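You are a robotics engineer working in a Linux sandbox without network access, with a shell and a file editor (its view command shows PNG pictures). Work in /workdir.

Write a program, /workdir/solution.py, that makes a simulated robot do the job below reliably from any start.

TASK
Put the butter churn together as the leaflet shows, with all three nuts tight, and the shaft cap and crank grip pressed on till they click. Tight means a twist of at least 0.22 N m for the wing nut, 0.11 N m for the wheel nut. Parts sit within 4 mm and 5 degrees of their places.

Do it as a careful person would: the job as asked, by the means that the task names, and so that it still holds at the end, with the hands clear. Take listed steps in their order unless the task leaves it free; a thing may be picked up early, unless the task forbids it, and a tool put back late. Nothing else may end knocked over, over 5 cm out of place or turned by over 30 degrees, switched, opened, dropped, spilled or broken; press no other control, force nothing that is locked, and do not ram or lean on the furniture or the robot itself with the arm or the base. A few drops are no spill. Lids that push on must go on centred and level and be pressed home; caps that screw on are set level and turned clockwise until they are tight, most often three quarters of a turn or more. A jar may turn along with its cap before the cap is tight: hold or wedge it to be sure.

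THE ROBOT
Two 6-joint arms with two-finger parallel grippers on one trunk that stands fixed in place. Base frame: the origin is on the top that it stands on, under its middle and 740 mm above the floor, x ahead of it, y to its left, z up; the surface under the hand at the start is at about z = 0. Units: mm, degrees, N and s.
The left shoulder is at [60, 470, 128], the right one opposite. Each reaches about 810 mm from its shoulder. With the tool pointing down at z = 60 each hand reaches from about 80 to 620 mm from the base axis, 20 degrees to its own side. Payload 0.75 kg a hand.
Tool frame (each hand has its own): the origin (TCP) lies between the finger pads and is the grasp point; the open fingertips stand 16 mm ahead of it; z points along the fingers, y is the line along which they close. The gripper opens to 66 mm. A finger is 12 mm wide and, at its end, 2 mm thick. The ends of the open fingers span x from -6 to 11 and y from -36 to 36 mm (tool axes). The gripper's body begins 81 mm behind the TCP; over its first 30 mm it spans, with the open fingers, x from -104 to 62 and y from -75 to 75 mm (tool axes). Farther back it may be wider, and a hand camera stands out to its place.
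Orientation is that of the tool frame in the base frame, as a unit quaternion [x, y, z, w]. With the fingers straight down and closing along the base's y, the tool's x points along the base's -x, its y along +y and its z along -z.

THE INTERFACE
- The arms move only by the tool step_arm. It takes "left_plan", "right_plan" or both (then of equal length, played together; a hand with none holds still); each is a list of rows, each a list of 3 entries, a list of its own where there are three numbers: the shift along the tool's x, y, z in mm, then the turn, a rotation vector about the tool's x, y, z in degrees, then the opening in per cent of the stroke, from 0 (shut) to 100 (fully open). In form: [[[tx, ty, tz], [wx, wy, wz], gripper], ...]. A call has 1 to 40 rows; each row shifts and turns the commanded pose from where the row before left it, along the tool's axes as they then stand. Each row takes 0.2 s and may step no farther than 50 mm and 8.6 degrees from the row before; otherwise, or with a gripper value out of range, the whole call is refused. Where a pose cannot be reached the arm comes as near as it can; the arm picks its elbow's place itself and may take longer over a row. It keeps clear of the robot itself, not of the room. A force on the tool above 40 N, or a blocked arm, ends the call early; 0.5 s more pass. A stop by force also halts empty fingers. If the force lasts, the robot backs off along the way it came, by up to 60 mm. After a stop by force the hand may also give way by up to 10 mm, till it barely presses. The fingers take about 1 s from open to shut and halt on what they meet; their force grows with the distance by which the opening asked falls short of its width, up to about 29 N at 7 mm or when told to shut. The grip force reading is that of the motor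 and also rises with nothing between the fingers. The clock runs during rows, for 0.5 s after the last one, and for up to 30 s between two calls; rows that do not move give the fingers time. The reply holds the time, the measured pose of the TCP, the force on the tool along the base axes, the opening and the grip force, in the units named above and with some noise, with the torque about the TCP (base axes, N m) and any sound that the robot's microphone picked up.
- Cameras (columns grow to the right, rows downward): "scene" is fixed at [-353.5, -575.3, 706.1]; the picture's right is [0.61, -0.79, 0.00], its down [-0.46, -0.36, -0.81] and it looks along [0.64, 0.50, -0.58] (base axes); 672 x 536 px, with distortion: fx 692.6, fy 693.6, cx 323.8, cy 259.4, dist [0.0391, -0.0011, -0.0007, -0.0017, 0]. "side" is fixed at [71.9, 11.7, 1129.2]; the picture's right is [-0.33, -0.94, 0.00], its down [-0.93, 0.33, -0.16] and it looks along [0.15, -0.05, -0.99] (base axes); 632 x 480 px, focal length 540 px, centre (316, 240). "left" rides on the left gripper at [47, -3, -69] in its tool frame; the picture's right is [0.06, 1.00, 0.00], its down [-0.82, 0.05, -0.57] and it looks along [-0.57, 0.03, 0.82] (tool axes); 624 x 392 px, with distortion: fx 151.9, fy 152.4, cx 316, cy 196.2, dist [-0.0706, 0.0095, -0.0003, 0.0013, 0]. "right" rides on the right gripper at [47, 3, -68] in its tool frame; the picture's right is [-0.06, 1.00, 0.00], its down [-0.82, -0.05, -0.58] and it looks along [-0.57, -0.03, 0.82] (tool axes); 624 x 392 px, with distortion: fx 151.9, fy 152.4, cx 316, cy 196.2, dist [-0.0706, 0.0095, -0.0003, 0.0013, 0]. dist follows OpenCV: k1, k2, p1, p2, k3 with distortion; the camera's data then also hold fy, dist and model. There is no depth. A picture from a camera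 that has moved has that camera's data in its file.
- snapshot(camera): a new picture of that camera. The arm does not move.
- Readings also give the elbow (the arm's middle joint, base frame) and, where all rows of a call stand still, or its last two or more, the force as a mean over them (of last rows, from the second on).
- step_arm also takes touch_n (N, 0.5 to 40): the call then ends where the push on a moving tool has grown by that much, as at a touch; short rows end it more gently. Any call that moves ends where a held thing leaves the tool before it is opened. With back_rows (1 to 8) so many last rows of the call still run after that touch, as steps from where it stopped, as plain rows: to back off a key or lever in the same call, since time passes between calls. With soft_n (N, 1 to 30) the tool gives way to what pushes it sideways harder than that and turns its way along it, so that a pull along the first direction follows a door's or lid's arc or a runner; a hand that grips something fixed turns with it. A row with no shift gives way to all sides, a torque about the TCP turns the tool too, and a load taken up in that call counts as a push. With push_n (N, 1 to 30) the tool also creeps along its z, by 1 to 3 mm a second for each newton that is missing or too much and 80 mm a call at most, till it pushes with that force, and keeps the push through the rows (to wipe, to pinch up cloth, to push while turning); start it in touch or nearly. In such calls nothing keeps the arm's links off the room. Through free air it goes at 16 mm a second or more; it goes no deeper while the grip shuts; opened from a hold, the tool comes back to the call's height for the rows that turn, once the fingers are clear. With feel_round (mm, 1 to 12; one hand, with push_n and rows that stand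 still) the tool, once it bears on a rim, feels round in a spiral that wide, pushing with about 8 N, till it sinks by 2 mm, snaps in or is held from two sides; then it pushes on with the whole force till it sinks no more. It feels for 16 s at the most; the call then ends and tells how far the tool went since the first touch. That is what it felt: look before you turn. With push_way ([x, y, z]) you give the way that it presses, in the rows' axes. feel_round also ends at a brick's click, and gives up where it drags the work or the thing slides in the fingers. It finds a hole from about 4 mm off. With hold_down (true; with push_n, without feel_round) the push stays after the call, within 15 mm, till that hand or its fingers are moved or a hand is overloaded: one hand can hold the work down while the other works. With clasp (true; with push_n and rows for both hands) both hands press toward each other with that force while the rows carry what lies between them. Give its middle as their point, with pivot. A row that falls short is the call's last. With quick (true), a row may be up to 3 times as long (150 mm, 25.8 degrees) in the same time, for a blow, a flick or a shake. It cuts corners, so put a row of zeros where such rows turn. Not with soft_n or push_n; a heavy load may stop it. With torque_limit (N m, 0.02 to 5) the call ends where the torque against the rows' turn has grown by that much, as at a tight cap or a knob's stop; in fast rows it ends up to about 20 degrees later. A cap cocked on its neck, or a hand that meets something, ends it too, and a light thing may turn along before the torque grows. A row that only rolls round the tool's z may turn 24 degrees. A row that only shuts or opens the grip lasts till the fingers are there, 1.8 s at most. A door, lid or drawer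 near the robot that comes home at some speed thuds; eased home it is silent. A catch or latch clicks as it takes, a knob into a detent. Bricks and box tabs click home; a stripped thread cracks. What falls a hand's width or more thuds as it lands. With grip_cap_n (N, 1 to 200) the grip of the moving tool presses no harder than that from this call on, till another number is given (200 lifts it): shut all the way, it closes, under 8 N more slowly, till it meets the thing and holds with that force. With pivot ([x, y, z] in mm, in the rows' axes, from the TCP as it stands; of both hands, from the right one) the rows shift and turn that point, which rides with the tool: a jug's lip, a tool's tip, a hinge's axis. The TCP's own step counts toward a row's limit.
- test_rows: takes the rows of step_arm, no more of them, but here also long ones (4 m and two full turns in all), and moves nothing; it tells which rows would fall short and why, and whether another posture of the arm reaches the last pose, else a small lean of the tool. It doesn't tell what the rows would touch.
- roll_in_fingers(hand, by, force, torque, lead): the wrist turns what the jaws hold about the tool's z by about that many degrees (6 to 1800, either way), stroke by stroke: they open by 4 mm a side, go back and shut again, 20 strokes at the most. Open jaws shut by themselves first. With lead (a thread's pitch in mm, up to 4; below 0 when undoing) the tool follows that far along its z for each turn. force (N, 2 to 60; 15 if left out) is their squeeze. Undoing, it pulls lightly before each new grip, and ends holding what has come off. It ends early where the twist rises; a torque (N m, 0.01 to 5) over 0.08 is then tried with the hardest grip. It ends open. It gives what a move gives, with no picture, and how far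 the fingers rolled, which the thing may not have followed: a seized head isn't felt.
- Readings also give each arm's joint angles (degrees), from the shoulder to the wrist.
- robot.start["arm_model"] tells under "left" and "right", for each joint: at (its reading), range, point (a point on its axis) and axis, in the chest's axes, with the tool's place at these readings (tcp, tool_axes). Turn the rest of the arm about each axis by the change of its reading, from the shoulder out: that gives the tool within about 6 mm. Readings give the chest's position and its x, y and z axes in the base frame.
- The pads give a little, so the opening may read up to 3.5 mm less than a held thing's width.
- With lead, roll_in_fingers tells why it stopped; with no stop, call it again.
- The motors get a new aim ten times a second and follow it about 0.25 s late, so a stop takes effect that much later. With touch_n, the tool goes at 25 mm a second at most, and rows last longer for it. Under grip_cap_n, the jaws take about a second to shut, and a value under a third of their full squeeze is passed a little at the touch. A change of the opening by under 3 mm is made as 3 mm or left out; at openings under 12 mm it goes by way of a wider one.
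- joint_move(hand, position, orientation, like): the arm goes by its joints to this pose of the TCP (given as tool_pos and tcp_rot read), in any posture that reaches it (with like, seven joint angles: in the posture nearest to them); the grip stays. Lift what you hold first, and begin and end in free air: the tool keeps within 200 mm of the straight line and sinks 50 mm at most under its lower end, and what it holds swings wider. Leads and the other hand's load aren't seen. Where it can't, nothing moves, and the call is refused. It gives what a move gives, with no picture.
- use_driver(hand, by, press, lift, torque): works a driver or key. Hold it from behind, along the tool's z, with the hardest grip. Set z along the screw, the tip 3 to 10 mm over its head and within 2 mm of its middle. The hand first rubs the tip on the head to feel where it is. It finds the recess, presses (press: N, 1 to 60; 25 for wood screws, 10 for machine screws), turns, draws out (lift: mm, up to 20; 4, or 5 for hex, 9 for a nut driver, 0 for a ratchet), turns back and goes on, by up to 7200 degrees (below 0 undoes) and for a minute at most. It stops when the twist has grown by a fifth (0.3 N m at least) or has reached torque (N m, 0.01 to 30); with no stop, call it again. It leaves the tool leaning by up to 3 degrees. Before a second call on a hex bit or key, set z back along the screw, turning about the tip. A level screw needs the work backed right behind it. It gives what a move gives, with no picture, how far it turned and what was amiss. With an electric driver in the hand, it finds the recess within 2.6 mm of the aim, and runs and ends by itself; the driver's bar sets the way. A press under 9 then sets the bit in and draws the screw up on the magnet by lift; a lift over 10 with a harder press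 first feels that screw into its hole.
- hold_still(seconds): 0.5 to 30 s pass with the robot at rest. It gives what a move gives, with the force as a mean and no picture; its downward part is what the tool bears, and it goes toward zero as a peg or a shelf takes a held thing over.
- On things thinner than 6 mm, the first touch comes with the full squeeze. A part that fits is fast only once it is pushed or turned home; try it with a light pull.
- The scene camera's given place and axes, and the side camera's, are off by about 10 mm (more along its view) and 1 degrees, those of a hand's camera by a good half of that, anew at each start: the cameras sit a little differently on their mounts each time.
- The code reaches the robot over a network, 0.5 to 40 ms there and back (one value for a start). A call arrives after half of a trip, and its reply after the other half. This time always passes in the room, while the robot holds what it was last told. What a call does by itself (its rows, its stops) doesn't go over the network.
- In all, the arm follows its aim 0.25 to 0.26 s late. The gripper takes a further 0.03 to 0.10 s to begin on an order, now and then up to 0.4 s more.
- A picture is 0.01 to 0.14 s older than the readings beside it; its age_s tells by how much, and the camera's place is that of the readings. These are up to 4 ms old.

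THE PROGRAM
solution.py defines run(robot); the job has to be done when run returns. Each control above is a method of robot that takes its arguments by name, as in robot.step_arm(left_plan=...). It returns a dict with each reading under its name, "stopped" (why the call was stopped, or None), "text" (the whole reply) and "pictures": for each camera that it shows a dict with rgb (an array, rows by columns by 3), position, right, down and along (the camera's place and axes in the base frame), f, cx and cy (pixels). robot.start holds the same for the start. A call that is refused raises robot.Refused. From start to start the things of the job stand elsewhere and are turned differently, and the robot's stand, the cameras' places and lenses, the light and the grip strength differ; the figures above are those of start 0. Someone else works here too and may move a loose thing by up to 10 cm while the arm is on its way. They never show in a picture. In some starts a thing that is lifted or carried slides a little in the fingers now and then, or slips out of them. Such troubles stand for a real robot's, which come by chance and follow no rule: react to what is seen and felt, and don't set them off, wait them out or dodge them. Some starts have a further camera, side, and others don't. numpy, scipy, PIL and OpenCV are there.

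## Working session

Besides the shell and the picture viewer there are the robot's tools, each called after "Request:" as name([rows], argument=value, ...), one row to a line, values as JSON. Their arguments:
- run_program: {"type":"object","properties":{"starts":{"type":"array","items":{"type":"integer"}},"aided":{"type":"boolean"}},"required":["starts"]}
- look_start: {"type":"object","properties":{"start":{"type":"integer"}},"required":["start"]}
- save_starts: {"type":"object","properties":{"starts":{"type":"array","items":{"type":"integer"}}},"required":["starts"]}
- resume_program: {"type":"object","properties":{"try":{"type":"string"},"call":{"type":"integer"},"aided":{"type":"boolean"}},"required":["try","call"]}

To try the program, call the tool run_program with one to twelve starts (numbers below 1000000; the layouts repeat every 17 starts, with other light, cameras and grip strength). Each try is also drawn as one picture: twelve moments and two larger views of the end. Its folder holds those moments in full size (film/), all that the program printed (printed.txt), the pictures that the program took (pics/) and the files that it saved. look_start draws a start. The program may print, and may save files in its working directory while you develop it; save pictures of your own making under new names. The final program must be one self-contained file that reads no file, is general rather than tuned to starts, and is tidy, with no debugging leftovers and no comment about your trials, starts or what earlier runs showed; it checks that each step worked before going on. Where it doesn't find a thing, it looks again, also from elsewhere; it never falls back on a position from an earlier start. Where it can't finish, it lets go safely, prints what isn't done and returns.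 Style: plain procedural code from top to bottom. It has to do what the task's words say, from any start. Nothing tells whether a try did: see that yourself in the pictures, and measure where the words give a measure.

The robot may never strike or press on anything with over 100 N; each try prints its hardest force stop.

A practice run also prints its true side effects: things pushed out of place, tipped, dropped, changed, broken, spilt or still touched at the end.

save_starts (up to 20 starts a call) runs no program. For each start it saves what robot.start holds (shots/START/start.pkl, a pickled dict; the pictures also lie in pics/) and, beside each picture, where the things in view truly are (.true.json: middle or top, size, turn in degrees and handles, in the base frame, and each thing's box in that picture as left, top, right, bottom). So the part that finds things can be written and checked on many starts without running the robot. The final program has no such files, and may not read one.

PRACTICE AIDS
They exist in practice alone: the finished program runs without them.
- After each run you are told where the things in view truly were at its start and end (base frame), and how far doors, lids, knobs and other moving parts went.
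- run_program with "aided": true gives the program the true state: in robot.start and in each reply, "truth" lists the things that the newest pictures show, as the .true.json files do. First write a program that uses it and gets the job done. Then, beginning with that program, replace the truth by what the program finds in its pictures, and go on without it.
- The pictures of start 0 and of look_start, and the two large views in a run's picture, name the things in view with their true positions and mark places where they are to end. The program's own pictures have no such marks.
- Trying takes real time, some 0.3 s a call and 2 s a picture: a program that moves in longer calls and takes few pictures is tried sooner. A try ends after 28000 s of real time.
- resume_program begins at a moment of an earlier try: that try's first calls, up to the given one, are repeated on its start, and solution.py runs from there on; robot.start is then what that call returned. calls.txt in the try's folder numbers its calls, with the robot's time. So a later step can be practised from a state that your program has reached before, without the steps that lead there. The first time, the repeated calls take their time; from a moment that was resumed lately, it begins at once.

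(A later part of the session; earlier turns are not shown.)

```bash
cd /workdir; cat src/f_hands.py src/g_handle.py
```

```text
# ---------------------------------------------------------------- fine moves

SWINGING = np.array([1, 0, 0, 1, 0, 1], bool)


def jacobian(q):
    """Shift (mm) and turn (degrees) of the tool for each degree of each joint."""
    p, axes, _ = forward(q)
    moves = [forward(q + 0.01 * unit) for unit in np.eye(6)]
    return np.array([np.r_[p1 - p, rot_vector(axes1 @ axes.T)] for p1, axes1, _ in moves]).T / 0.01


def settle(arm, p, axes, tolerance=0.5, points=np.zeros((1, 3)), back=16, tries=6):
    """Comes down to a pose again and again along the same way, till some points of the tool are in place within tolerance.

    Each joint then rests on the same side of its friction, and stays there when the tool goes on downward."""
    if not within_reach(arm, p, axes, 604, 3):
        raise Trouble("the %s arm does not reach there" % arm.name)
    goal = joints_for(arm, p, axes)
    above = np.where(SWINGING, 0, joints_for(arm, p + back * UP, axes) - goal)
    retreat = np.where(SWINGING, 1.0, np.copysign(np.maximum(abs(above), 2 * SLACK + 0.5), above))
    bias = arm.settled[1] * (norm(goal - arm.settled[0]) < 25)
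    for gain in (0.9, 0.6, 0.5, 0.4, 0.4, 0.4)[:tries]:
        aim = goal - sag(goal) - SLACK * np.sign(retreat) + bias
        drive(arm, [aim + retreat, aim + retreat, aim + (above + retreat * ~SWINGING) / 2, aim + above / 2, aim], 6)
        bias = np.clip(bias + gain * (goal - arm.q), -5, 5)
        miss = arm.p - p + points @ (arm.axes - axes).T
        note('    settle', miss[0], arm.q - goal)
        if norm(miss[:, :2]).max() < tolerance and abs(miss[0, 2]) < 1 + 2 * tolerance:
            break
        if norm(miss[0]) > 20:
            arm.rows = np.inf
            reset_aim(arm)
            raise Trouble("the %s arm does not get to where it is sent" % arm.name)
    arm.settled, arm.level = (goal, bias), arm.p[2]
    return miss


def shift(arm, by, turn=(0, 0, 0), about=None, step=4.0, still=0, **options):
    """Moves the aim by so much, leaving its lead on the arm as it is; the turn is in base axes, about a point."""
    about = arm.p if about is None else about
    count = int(max(norm(by) / 12, norm(turn) / 7)) + 1
    aims = []
    for t in np.linspace(0, 1, count + 1)[1:]:
        swung = rot(t * np.array(turn, float))
        aims.append(arm.aim - arm.q + joints_for(arm, about + t * np.array(by) + swung @ (arm.p - about), swung @ arm.axes))
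    return drive(arm, aims, step, still, **options)


def sink(arm, z, stride=5.0):
    """Lowers the settled tool to height z in strides, never leaning hard on what it meets; tells whether it got there."""
    while arm.p[2] > z + 0.7:
        before = arm.p[2]
        lag = before - arm.level
        if lag > 7.5 or lag > 2.5 and arm.force[2] > 15:
            return False
        by = min(stride, before - z, stride + 4 - lag)
        arm.level -= by
        if shift(arm, -by * UP, step=3):
            return False
        note('    sink', by, arm.p[2] - arm.level, arm.p, arm.force)
        if before - arm.p[2] > 0.4 * stride:
            arm.level = max(arm.level, arm.p[2] - 4)
    return True


def ease_off(arm, lead):
    """After sinking onto something, takes the aim back up till it leads by so much at most."""
    if arm.p[2] - arm.level > lead + 0.5:
        by = arm.p[2] - arm.level - lead
        shift(arm, by * UP)
        arm.level += by


def edge_up(arm, p, axes):
    """Takes up what is left of the way to a pose in a few small shifts."""
    for share in (1, 0.7, 0.7, 0.5):
        turn = rot_vector(axes @ arm.axes.T)
        if norm(p - arm.p) < 1.7 and norm(turn) < 4:
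            break
        shift(arm, share * (p - arm.p), turn, still=1)


def move_to(arm, p, axes=None, step=20.0):
    """Goes along a straight line."""
    return follow(arm, line_of(arm, arm.p, arm.axes, p, arm.axes if axes is None else axes), step)


def strain(arm, force, at):
    """How far the joints' aims must lead for the tool to push with a force at a point."""
    return jacobian(arm.q).T @ np.r_[force * 1e-3, np.cross(at - arm.p, force) * 1e-3 * DEG] / DEG / STIFFNESS


def bear_down(arm, at, force):
    """Pushes down at a point, harder and harder up to a force, till something clicks or gives way."""
    clicks, z = world.clicks, arm.p[2]
    for _ in range(force // 2):
        more = strain(arm, -np.clip(0.7 * (force - norm(arm.force)), -3, 4) * UP, at)
        if world.clicks > clicks or arm.p[2] < z - 11 or drive(arm, [arm.aim + more], still=2):
            break
        note('press', arm.p[2] - z, arm.force, world.clicks)


# ---------------------------------------------------------------- looking closely

def view_poses(arm, target, toward, distance):
    """Tool poses from which the camera sees the target from that direction, the handiest first."""
    eye, poses = target + distance * toward, []
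    out = bearing(target - arm.shoulder)
    for yaw in range(-150, 151, 30):
        for pitch in (0, 20, 40, 60):
            axes = facing(out + yaw, 0)
            axes = rot_z(out) @ rot_y(-pitch) @ rot_z(-out) @ axes
            _, y, z = -toward @ axes @ arm.mount_axes
            _, top_y, top_z = (0.35 * UP - toward) @ axes @ arm.mount_axes
            p = eye - axes @ (arm.mount + arm.errors[14:17])
            if z > 0.6 and -0.8 < y / z < -0.1 and -1.2 < top_y / top_z < -0.1 and p[2] > 40 and within_reach(arm, p, axes, 590):
                q = joints_for(arm, p, axes)
                poses.append((abs(q - arm.q) @ [1, 1, 1, 0.5, 0.5, 0.3] + 150 * (1 - z) + 0.3 * abs(q[3]), p, axes))
    return [pose[1:] for pose in sorted(poses, key=lambda pose: pose[0])]


def look_from(arm, target, azimuths, elevations, distances):
    """A picture of the target from the first of these places that the arm can get to, or None."""
    balls, load = obstacles(arm), load_balls(arm)
    for distance in distances:
        for azimuth in azimuths:
            for elevation in elevations:
                toward = polar(np.cos(elevation * DEG), azimuth, np.sin(elevation * DEG))
                for p, axes in view_poses(arm, target, toward, distance)[:5]:
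                    q = joints_for(arm, p, axes)
                    path = clearance(arm, q, balls, load=load) > 16 and route(arm, arm.q, q)
                    if path:
                        go(arm, path)
                        return look(arm)
    return None


def look_round(arm, target, distance, elevations, sides):
    """Pictures of the target from these sides, counted from the side of the arm's shoulder."""
    home, arm.grip = bearing(arm.shoulder - target) + world.dice.uniform(-15, 15) * (world.setbacks > 0), 66.0
    if not route(arm, arm.q, joints_for(arm, *parking(arm))):
        park(arm)
    views = [look_from(arm, target, home + side + np.array([0, 20, -20]), elevations, distance * np.array([1, 1.3]))
             or look_from(arm, target, home + side * np.array([0.5, 1, 0]), (*elevations, 80), distance * np.array([1, 1.3, 1.8]))
             for side in sides]
    return [view for view in views if view]


def nearest_arm(p):
    return min(world.arms, key=lambda arm: norm(arm.shoulder - p))


def parking(arm):
    return at_height(arm.shoulder + polar(250, 0), 260), facing(0)


def park(arm):
    travel(arm, *parking(arm))


def make_way(arm):
    """Parks the other arm."""
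    for other in world.arms:
        if other is not arm and norm(other.p - parking(other)[0]) > 40:
            park(other)



# ---------------------------------------------------------------- taking parts and setting them down

# How each upright part is taken: radius and height of the point between the pads, the lowest level for the
# fingertips, the width there, and the bearings of the closing line.
ALL_ROUND = range(0, 180, 15)
GRIPS = {
    "jar": (50.5, 97, 82, 3, range(0, 360, 15)),
    "shaft": (0, 113, 100, 7, ALL_ROUND),
    "paddle": (0, 23, 15, 30.5, (45, 135)),
    "seal": (49.2, 12, 3, 11.6, range(0, 360, 15)),
    "lid": (0, 21, 16, 24, ALL_ROUND),
    "wing nut": (0, 9, 5, 15.6, [90]),
    "cork": (0, 19, 13, 26, ALL_ROUND),
    "pinion": (0, 6, 2.5, 26.5, range(18, 180, 36)),
    "cap": (0, 8, 3, 16, ALL_ROUND),
    "spacer": (0, 7, 2.5, 19, ALL_ROUND),
    "wheel": (0, 15, 11.5, 22, ALL_ROUND),
    "wheel nut": (0, 16, 9, 22.6, np.arange(22.5, 180, 45)),
    "grip": (0, 39, 28, 20.6, ALL_ROUND),
}
# For a part on its side or on its head: the height along its axis at which it is taken, and the width there.
LYING_GRIPS = {"wing nut": (15.5, 36), "grip": (38, 20.6), "cork": (17, 25.8), "cap": (8.5, 16), "spacer": (8, 18.8),
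               "pinion": (7.5, 26.5), "wheel nut": (15, 23)}
# How a part lies on its side: its axes and the height of its origin.
LYING = {"wing nut": (rot_x(90), 7.8), "grip": (rot_y(86), 7.5), "cork": (rot_y(90), 12.9), "cap": (rot_y(90), 8),
         "spacer": (rot_y(90), 9.4), "pinion": (rot_y(90), 12.8), "wheel nut": (rot_y(90), 11.5)}
# How far the hand can lean over when it stands a part up, and from what tilt the part then rights itself.
LEANS = {"wing nut": (46, 25), "grip": (58, 3)}
PITCHES, LYING_PITCHES, ROLLS = (0, 15, -15, 30, -30), (0, 20, -20, 30, -30, 39, -39), (0, 7, -7)


# The least support by which a part counts as seen; glass, teeth and thin steel show their edges less clearly.
FAINT = {"jar": 0.18, "shaft": 0.2, "wheel": 0.18, "pinion": 0.24, "wing nut": 0.28, "wheel nut": 0.28, "grip": 0.4}


def is_seen(part, support):
    return support > FAINT.get(part.name, 0.3)


def named(name, slot=0):
    return [part for part in world.parts if part.name == name][slot]


def upright(part):
    return part.axes[2, 2] > 0.9


def on_head(axes):
    return axes[2, 2] < -0.9


def overturned(axes):
    """Whether a part is on its head or, as a wing nut can be, propped on its wings."""
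    return axes[2, 2] < -0.3


def middle(part):
    return part.p + part.axes[:, 2] * (part.shape.height - 10) / 2


def grasps(part, pitches, rolls=(0,)):
    """The ways to take a part: pose of the tool, the point between the pads and the part's width there."""
    if upright(part):
        radius, height, floor, width, bearings = GRIPS[part.name]
        own = bearing(part.axes[:, 0])
        spots = [(part.p + part.axes @ polar(radius, b, height), own + b) for b in bearings]
        floor += part.p[2]
    else:
        (height, width), floor = LYING_GRIPS[part.name], 0.0
        bearings = range(0, 180, 20) if on_head(part.axes) else [bearing(part.axes[:, 2]) + 90]
        spots = [(part.p + height * part.axes[:, 2], closing) for closing in bearings]
    top = part.p[2] + (part.shape.balls @ np.r_[part.axes[2], 1]).max()
    wings = part.axes[:, 0] * (part.name == "wing nut")
    opening = width + (9 if width > 31 else 16)
    pad = 1.0 if part.name == "wheel nut" and upright(part) else PAD  # it is turned about the wrist's own axis
    for spot, closing in spots:
        for yaw in (closing + 90, closing - 90):
            slope = np.clip(0.6 * np.arcsin(wings[2]) / DEG, -20, 20) * np.sign(wings @ polar(1, yaw + 90))
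            for pitch in pitches:
                point = spot + polar(19 * abs(wings[2]) * np.tan(pitch * DEG), yaw)  # over the lower wing's tip
                for roll in rolls if abs(wings[2]) < 0.15 else (0,):
                    axes = rot_z(yaw) @ rot_x(slope + roll) @ facing(0, pitch)
                    tip = floor + 5 * abs(axes[2, 0]) + (opening / 2 + 2) * abs(axes[2, 1])
                    beyond = max((point[2] - tip) / -axes[2, 2], -3 if wings.any() else 2.5)
                    beyond = beyond if upright(part) else min(beyond, 1.4 * height - 7)
                    p = point + axes @ [-pad, 0, beyond - 16]
                    yield Record(p=p, axes=axes, point=point, width=width, opening=opening, pitch=pitch, roll=roll,
                                 rise=max(top - tip, 0) + 16, in_hand=(part.p - p) @ axes, in_hand_axes=axes.T @ part.axes)


def strain_of_pose(arm, p, axes, rise, opening, balls, margin):
    """How awkward it is to come down to a pose from above; None if it cannot be done."""
    if not (within_reach(arm, p, axes, 598) and within_reach(arm, p + rise * UP, axes, 598)):
        return None
    q = joints_for(arm, p, axes)
    gap = clearance(arm, q, balls, opening)
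    if gap > margin:
        gap = min(gap, clearance(arm, joints_for(arm, p + rise * UP, axes), balls, opening))
    if gap < margin:
        return None
    stretch = norm(p - WRIST * axes[:, 2] - arm.shoulder)
    return 0.05 * abs(q[5]) + 0.1 * abs(q[3]) + 0.5 * max(stretch - 575, 0) + 1.5 * max(14 - gap, 0)


def pegs(part):
    """The balls of a part's axle or pin, which the hand must keep off."""
    balls = part.shape.balls
    return balls[(part.name in ("lid", "wheel")) & (balls[:, 2] > 15) & (norm(balls[:, :2]) > 20)]


def ranked_grasps(arm, part, pitches, rolls=(0,)):
    balls, ranked = np.vstack([things(but=part), moved(pegs(part), part.p, part.axes)]), []
    for grasp in grasps(part, pitches, rolls):
        cost = strain_of_pose(arm, grasp.p, grasp.axes, grasp.rise + 10, grasp.opening, balls, 3 if part.p[2] < 9 else 0)
        if cost is not None:
            grasp.cost = cost + 0.6 * abs(grasp.pitch) + 2 * abs(grasp.roll) + world.dice.uniform(0, 4 * world.setbacks)
            ranked.append(grasp)
    return sorted(ranked, key=lambda grasp: grasp.cost)


def holding_pose(hold, p, axes):
    """The tool's pose that puts a held part at this pose."""
    tool = axes @ hold.in_hand_axes.T
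    return p - tool @ hold.in_hand, tool


def neighbours(part, within=130):
    return [other for other in world.parts if other is not getattr(part, "stands_for", part) and other.found
            and norm((other.p - part.p)[:2]) < within]


def refit(part, views, spread=3.0):
    """Fits a resting part to some views; gives the support. A lying wing nut may have rolled onto a wing."""
    yaw = 2 * spread if part.shape.period or not upright(part) else 0
    roll = 8 * (part.name == "wing nut" and not upright(part))
    part.p, part.axes, support = fit(views, part.shape, part.p, part.axes, [spread, spread, 0, roll, 0, yaw], neighbours(part),
                                     middle(part), rot_z(bearing(part.axes[:, 2])))
    return support


def carry_along(arm):
    """Updates the held part's pose from the tool's."""
    part = arm.held
    part.p, part.axes = arm.p + arm.axes @ part.in_hand, arm.axes @ part.in_hand_axes


def come_down_on(arm, part, grasp):
    """Brings the open fingers round a part, by sight."""
    p, axes = holding_pose(grasp, part.p, part.axes)
    travel(arm, p + (grasp.rise + 10) * UP, axes)
    views = [look(arm)]
    support = refit(part, views)
    note('hover', part.name, arm.name, grasp.pitch, '%.2f' % support)
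    if not is_seen(part, support):
        raise Trouble("the %s is not where it was" % part.name)
    p, axes = holding_pose(grasp, part.p, part.axes)
    settle(arm, p + grasp.rise * UP, axes, 0.9, back=10, tries=3)
    depth = p[2] - 0.8 * (not upright(part))
    if not sink(arm, depth, 10) and arm.force[2] < 4.5:  # it is only the joints' friction that holds the hand up
        arm.level = arm.p[2]
        sink(arm, depth)
    ease_off(arm, 2)
    support = refit(part, views + [look(arm)], 1.5)
    p, axes = holding_pose(grasp, part.p, part.axes)
    note('at grasp', (arm.p - p) @ axes, '%.2f' % support)
    if not is_seen(part, support) or arm.p[2] > p[2] + 4:
        relax(arm)
        move_to(arm, arm.p + (grasp.rise + 10) * UP)
        raise Trouble("the fingers do not get round the %s" % part.name)
    if abs((p - arm.p) @ axes[:, 0]) > 2:
        edge_up(arm, at_height(p, arm.p[2]), axes)


def take(arm, part, grasp):
    """Takes a part with the grasp, as it lies now, and lifts it a little."""
    make_way(arm)
    set_fingers(arm, grasp.opening)
    come_down_on(arm, part, grasp)
    set_fingers(arm, 0)
    note('shut', arm.opening, grasp.width)
    if not max(grasp.width - 4.5, 1.2) < arm.opening < grasp.width + 4:
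        set_fingers(arm, grasp.opening)
        move_to(arm, arm.p + (grasp.rise + 10) * UP)
        part.dropped = True
        raise Trouble("the fingers have not got hold of the %s" % part.name)
    arm.held, part.grasp, part.width, part.in_holder = part, grasp, grasp.width, False
    part.in_hand, part.in_hand_axes = (part.p - arm.p) @ arm.axes, arm.axes.T @ part.axes
    part.in_hand[1], part.pinch = grasp.in_hand[1], (grasp.point - grasp.p) @ grasp.axes
    view = look(arm)
    fitted = fit_in_hand(view, part, [0.7, 1, 0.3, 0.7, 0.3, 3])
    part.support = fitted[2]
    keep_hold(arm, view, fitted)
    move_to(arm, arm.p + 30 * UP, step=8)
    measure_hold(arm, look(arm))


def fit_in_hand(view, part, spread, slid=0):
    """Fits a held part to a view, with the spread given along the tool's axes; it may have slid along its own axis."""
    turns = part.shape.period > 0 or part.name in ("jar", "seal") or not upright(part)
    axes = view.axes @ part.in_hand_axes
    return fit([view], part.shape, view.p + view.axes @ part.in_hand - slid * axes[:, 2], axes,
               np.r_[spread[:5], spread[5] * turns], (), view.p + view.axes @ part.pinch, view.axes)


def keep_hold(arm, view, fitted):
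    """Takes a fit as the way the held part sits in the fingers, and remembers where the view shows its edges."""
    part = arm.held
    note('hold', part.name, (fitted[0] - view.p) @ view.axes - part.in_hand, rot_vector(view.axes.T @ fitted[1] @ part.in_hand_axes.T), fitted[2])
    part.p, part.axes, _ = fitted
    part.in_hand, part.in_hand_axes = (part.p - view.p) @ view.axes, view.axes.T @ part.axes
    part.edges = clear_edges(view, part)
    carry_along(arm)


def measure_hold(arm, view):
    """Finds anew how the held part sits in the fingers if its edges have moved in the picture.

    The worse it fits compared with when it was taken, the wider it is looked for."""
    part = arm.held
    carry_along(arm)
    share = share_in_place(view, *part.edges)
    note('in place', part.name, '%.2f' % share, len(part.edges[0]), seen(part.name))
    if share > 0.5:
        return
    best, slide = fit_in_hand(view, part, [1.5, 1.5, 1, 1, 1 if part.name == "shaft" else 2, 3]), 2 + 0.05 * part.shape.height
    searches = [(0.85, (3, 1.5, slide, 3, 22, 6), 0), (0.65, (3, 1.5, slide, 15, 10, 6), 0), (0.5, (3, 1.5, slide, 3, 100, 6), 0)]
    if part.name == "shaft":
        searches = [(0.85 + slid / 200, (2, 1, 5, 1.5, 15, 15), slid) for slid in (0, 12, 24, 36)]
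    near = best
    for below, spread, slid in searches:
        if (near if slid else best)[2] < below * part.support:
            wide = fit_in_hand(view, part, spread, slid)
            note('  near, far', evidence(view, part.shape, *best), evidence(view, part.shape, *wide), best[2], wide[2], part.support)
            gain = 1.4 if norm(wide[0] - best[0]) < 3.5 and wide[1][:, 2] @ best[1][:, 2] > np.cos(6 * DEG) else 1.15
            if wide[2] > gain * best[2] and evidence(view, part.shape, *wide) > gain * evidence(view, part.shape, *best) + 10:
                best = wide
    keep_hold(arm, view, best)


def has_slid(part):
    """Tells whether a held part has tilted in the fingers; its grasp is then taken to be as it is now."""
    slid = part.in_hand_axes[:, 2] @ part.grasp.in_hand_axes[:, 2] < np.cos(5 * DEG)
    if slid:
        part.grasp = Record(**{**vars(part.grasp), "in_hand": part.in_hand, "in_hand_axes": part.in_hand_axes})
    return slid


def relax(arm):
    """Takes the strain out of the arm where it stands."""
    drive(arm, [arm.q - sag(arm.q)], 4)


def let_go(arm):
    part = arm.held
    carry_along(arm)
    relax(arm)
    set_fingers(arm, part.grasp.opening)
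    arm.held = None
    move_to(arm, arm.p + (part.grasp.rise + 10) * UP, step=10)


def footprint(part):
    return moved(part.shape.balls, part.p, part.axes) * [1, 1, 0, 1]


def free_spots(part, keep_off):
    """Spots of the table with room for a part, the roomy and near ones first."""
    spots = MAP[::8, ::8].reshape(-1, 3).astype(float)
    reach = np.min([norm((spots - arm.shoulder)[:, :2]) for arm in world.arms], 0)
    spots = np.array([spot for spot in spots[(reach > 240) & (reach < 545)] if cv2.pointPolygonTest(world.table, spot[:2], False) > 0])
    balls = np.vstack([footprint(other) for other in world.parts if other.found and other is not part] + list(keep_off)
                      + [TRUNK[TRUNK[:, 2] < 120] + [0, 0, 0, 25], world.leaflet_balls + [0, 0, 0, 25]])
    spare = np.array([(norm(balls[:, :2] - spot[:2]) - balls[:, 3]).min() for spot in spots])
    spare -= part.shape.radius if upright(part) else part.shape.height - 10
    order = np.argsort(0.15 * norm(spots - part.p) - np.minimum(spare, 55))
    return spots[order][spare[order] > 14]


def tilt_left(part, grasp):
    """How far from upright a part still is when the hand leans over as far as it can; 90 if it would not stand then.

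    For an overturned part: how far from lying on its side."""
    most, steady = LEANS.get(part.name, (46, 15))
    tilt = np.arccos(np.clip(-grasp.in_hand_axes[2, 2], -1, 1)) / DEG - 90 * overturned(grasp.axes @ grasp.in_hand_axes)
    return max(tilt - most, 0) if tilt - most < steady else 90


def set_down_poses(part, grasp, spot):
    """Poses of a held part on the table at a spot: upright or on its side if it can be, or else as it lay."""
    tilt, way, axes = tilt_left(part, grasp), np.cross(UP, grasp.in_hand_axes[2]), grasp.axes @ grasp.in_hand_axes
    way, z = way / max(norm(way), 1e-9), (grasp.p + grasp.axes @ grasp.in_hand)[2]
    if tilt < 90 and overturned(axes):
        z, axes = LYING[part.name][1] + 20 * np.sin(tilt * DEG), rot(way * (90 + tilt))
    elif tilt < 90:
        z, axes = 7.6 * np.sin(tilt * DEG), rot(way * tilt)
    return [(spot + z * UP, rot_z(yaw) @ axes) for yaw in range(0, 360, 20)]


def handy_poses(arm, part, grasp, spot, balls):
    """The four handiest poses in which an arm can set a part down at a spot."""
    poses = [(strain_of_pose(arm, *holding_pose(grasp, p, axes), grasp.rise + 14, grasp.opening, balls, 4), n, p, axes)
             for n, (p, axes) in enumerate(set_down_poses(part, grasp, spot))]
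    return [pose[2:] for pose in sorted(pose for pose in poses if pose[0] is not None)[:4]]


def at_rest(part, p, axes):
    """The part as it will rest once it is let go at this pose."""
    if axes[2, 2] > 0.9:
        p, axes = at_height(p, 0), rot_z(bearing(axes[:, 0]))
    elif not on_head(axes) and part.name != "wing nut":
        lying, z = LYING[part.name]
        p, axes = at_height(p, z), rot_z(bearing(axes[:, 2]) - bearing(lying[:, 2])) @ lying
    return Record(**{**vars(part), "p": p, "axes": axes, "stands_for": part})


def plan_shifting(part, spots, suits):
    """An arm and a grasp with which a part can be brought to one of the spots so that it suits there, and its pose."""
    choices = [(tilt_left(part, grasp) // 8, grasp.cost, arm.name, n, arm, grasp) for arm in world.arms
               for n, grasp in enumerate(ranked_grasps(arm, part, PITCHES if upright(part) else LYING_PITCHES, ROLLS))]
    balls, tried = things(but=part), {}
    for *_, arm, grasp in sorted(choices):
        kind = arm.name, grasp.pitch, grasp.roll, round(grasp.in_hand_axes[0, 2])
        tried[kind] = tried.get(kind, 0) + 1
        if tried[kind] > 2:
            continue
        for spot in [spot for spot in spots if norm((spot - arm.shoulder)[:2]) < 585 + 3 * abs(grasp.pitch)][:25]:
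            for p, axes in handy_poses(arm, part, grasp, spot, balls):
                if suits(at_rest(part, p, axes)):
                    return arm, grasp, p, axes
    return None


def set_down(arm, p, axes):
    """Sets the held part down on the table at a pose, and looks where it has come to rest."""
    part = arm.held
    tool = holding_pose(part.grasp, p, axes)[1]
    travel(arm, p - tool @ part.in_hand + 30 * UP, tool)
    measure_hold(arm, look(arm))
    if has_slid(part):
        raise Trouble("the %s has slid in the fingers" % part.name)
    tool_p = p - tool @ part.in_hand
    settle(arm, tool_p + 14 * UP, tool, 2, back=10, tries=1)
    sink(arm, tool_p[2] - 1.5, 8)
    note('set down', arm.p - tool_p, arm.force)
    let_go(arm)
    rest = at_rest(part, p, axes)
    part.p, part.axes = at_height(part.p, rest.p[2]), rest.axes
    support = refit(part, [look(arm)], 4)
    part.dropped |= not (is_seen(part, support) and upright(part))
    note('rests', part.p, '%.2f' % support, seen(part.name))


def shift_part(part, arm, grasp, p, axes):
    """Takes a part and sets it down elsewhere on the table."""
    note('shift', part.name, arm.name, grasp.pitch, grasp.roll, part.p, '->', p, axes[:, 2])
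    take(arm, part, grasp)
    set_down(arm, p, axes)


def put_back(arm):
    """Sets the held part down on a free spot near by."""
    part, base = arm.held, named("base")
    carry_along(arm)
    if norm((part.p - base.p)[:2]) < 90:
        follow(arm, raised(arm, arm.q, arm.p[2] + max(190 - part.p[2], 15)) or [arm.q], 8)
    measure_hold(arm, look(arm))
    has_slid(part)
    balls = things()
    for spot in free_spots(part, [np.array([np.r_[base.p, 110]])]):
        for p, axes in handy_poses(arm, part, part.grasp, spot, balls):
            if route(arm, arm.q, joints_for(arm, *holding_pose(part.grasp, p + 30 * UP, axes)), 7):
                note('put back', part.name, p)
                return set_down(arm, p, axes)
    raise Trouble("there is no room to set the %s down" % part.name)


def clear_away(part, keep_off):
    """Sets a part down out of the way, within the working arm's reach if it can be."""
    examine(part)
    spots = free_spots(part, keep_off)
    plan = (plan_shifting(part, [spot for spot in spots if norm((spot - world.worker.shoulder)[:2]) < 550], stands_or_can)
            or plan_shifting(part, spots, stands_or_can) or plan_shifting(part, spots, lambda rest: True))
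    if plan:
        shift_part(part, *plan)
    return bool(plan)


def can_be_taken(part):
    """Whether a hand can take a part so that it can then stand upright."""
    pitches = (0, 15, -15) if upright(part) else LYING_PITCHES
    return any(tilt_left(part, grasp) < 90 for arm in world.arms for grasp in ranked_grasps(arm, part, pitches, ROLLS))


def stands_or_can(part):
    return upright(part) or can_be_taken(part)


def make_room(part):
    """Clears away a loose part that keeps the hands from this one; tells whether there was one."""
    loose = sorted((other for other in neighbours(part) if other.name in GRIPS and not other.fitted and not other.in_holder),
                   key=lambda other: norm(other.p - part.p))
    for group in [[other] for other in loose] + [loose]:
        everything, world.parts = world.parts, [other for other in world.parts if not any(other is one for one in group)]
        freed = can_be_taken(part)
        world.parts = everything
        if freed and any(clear_away(other, [np.array([np.r_[part.p, 90], np.r_[named("base").p, 140]])]) for other in group):
            return True
    return False
```

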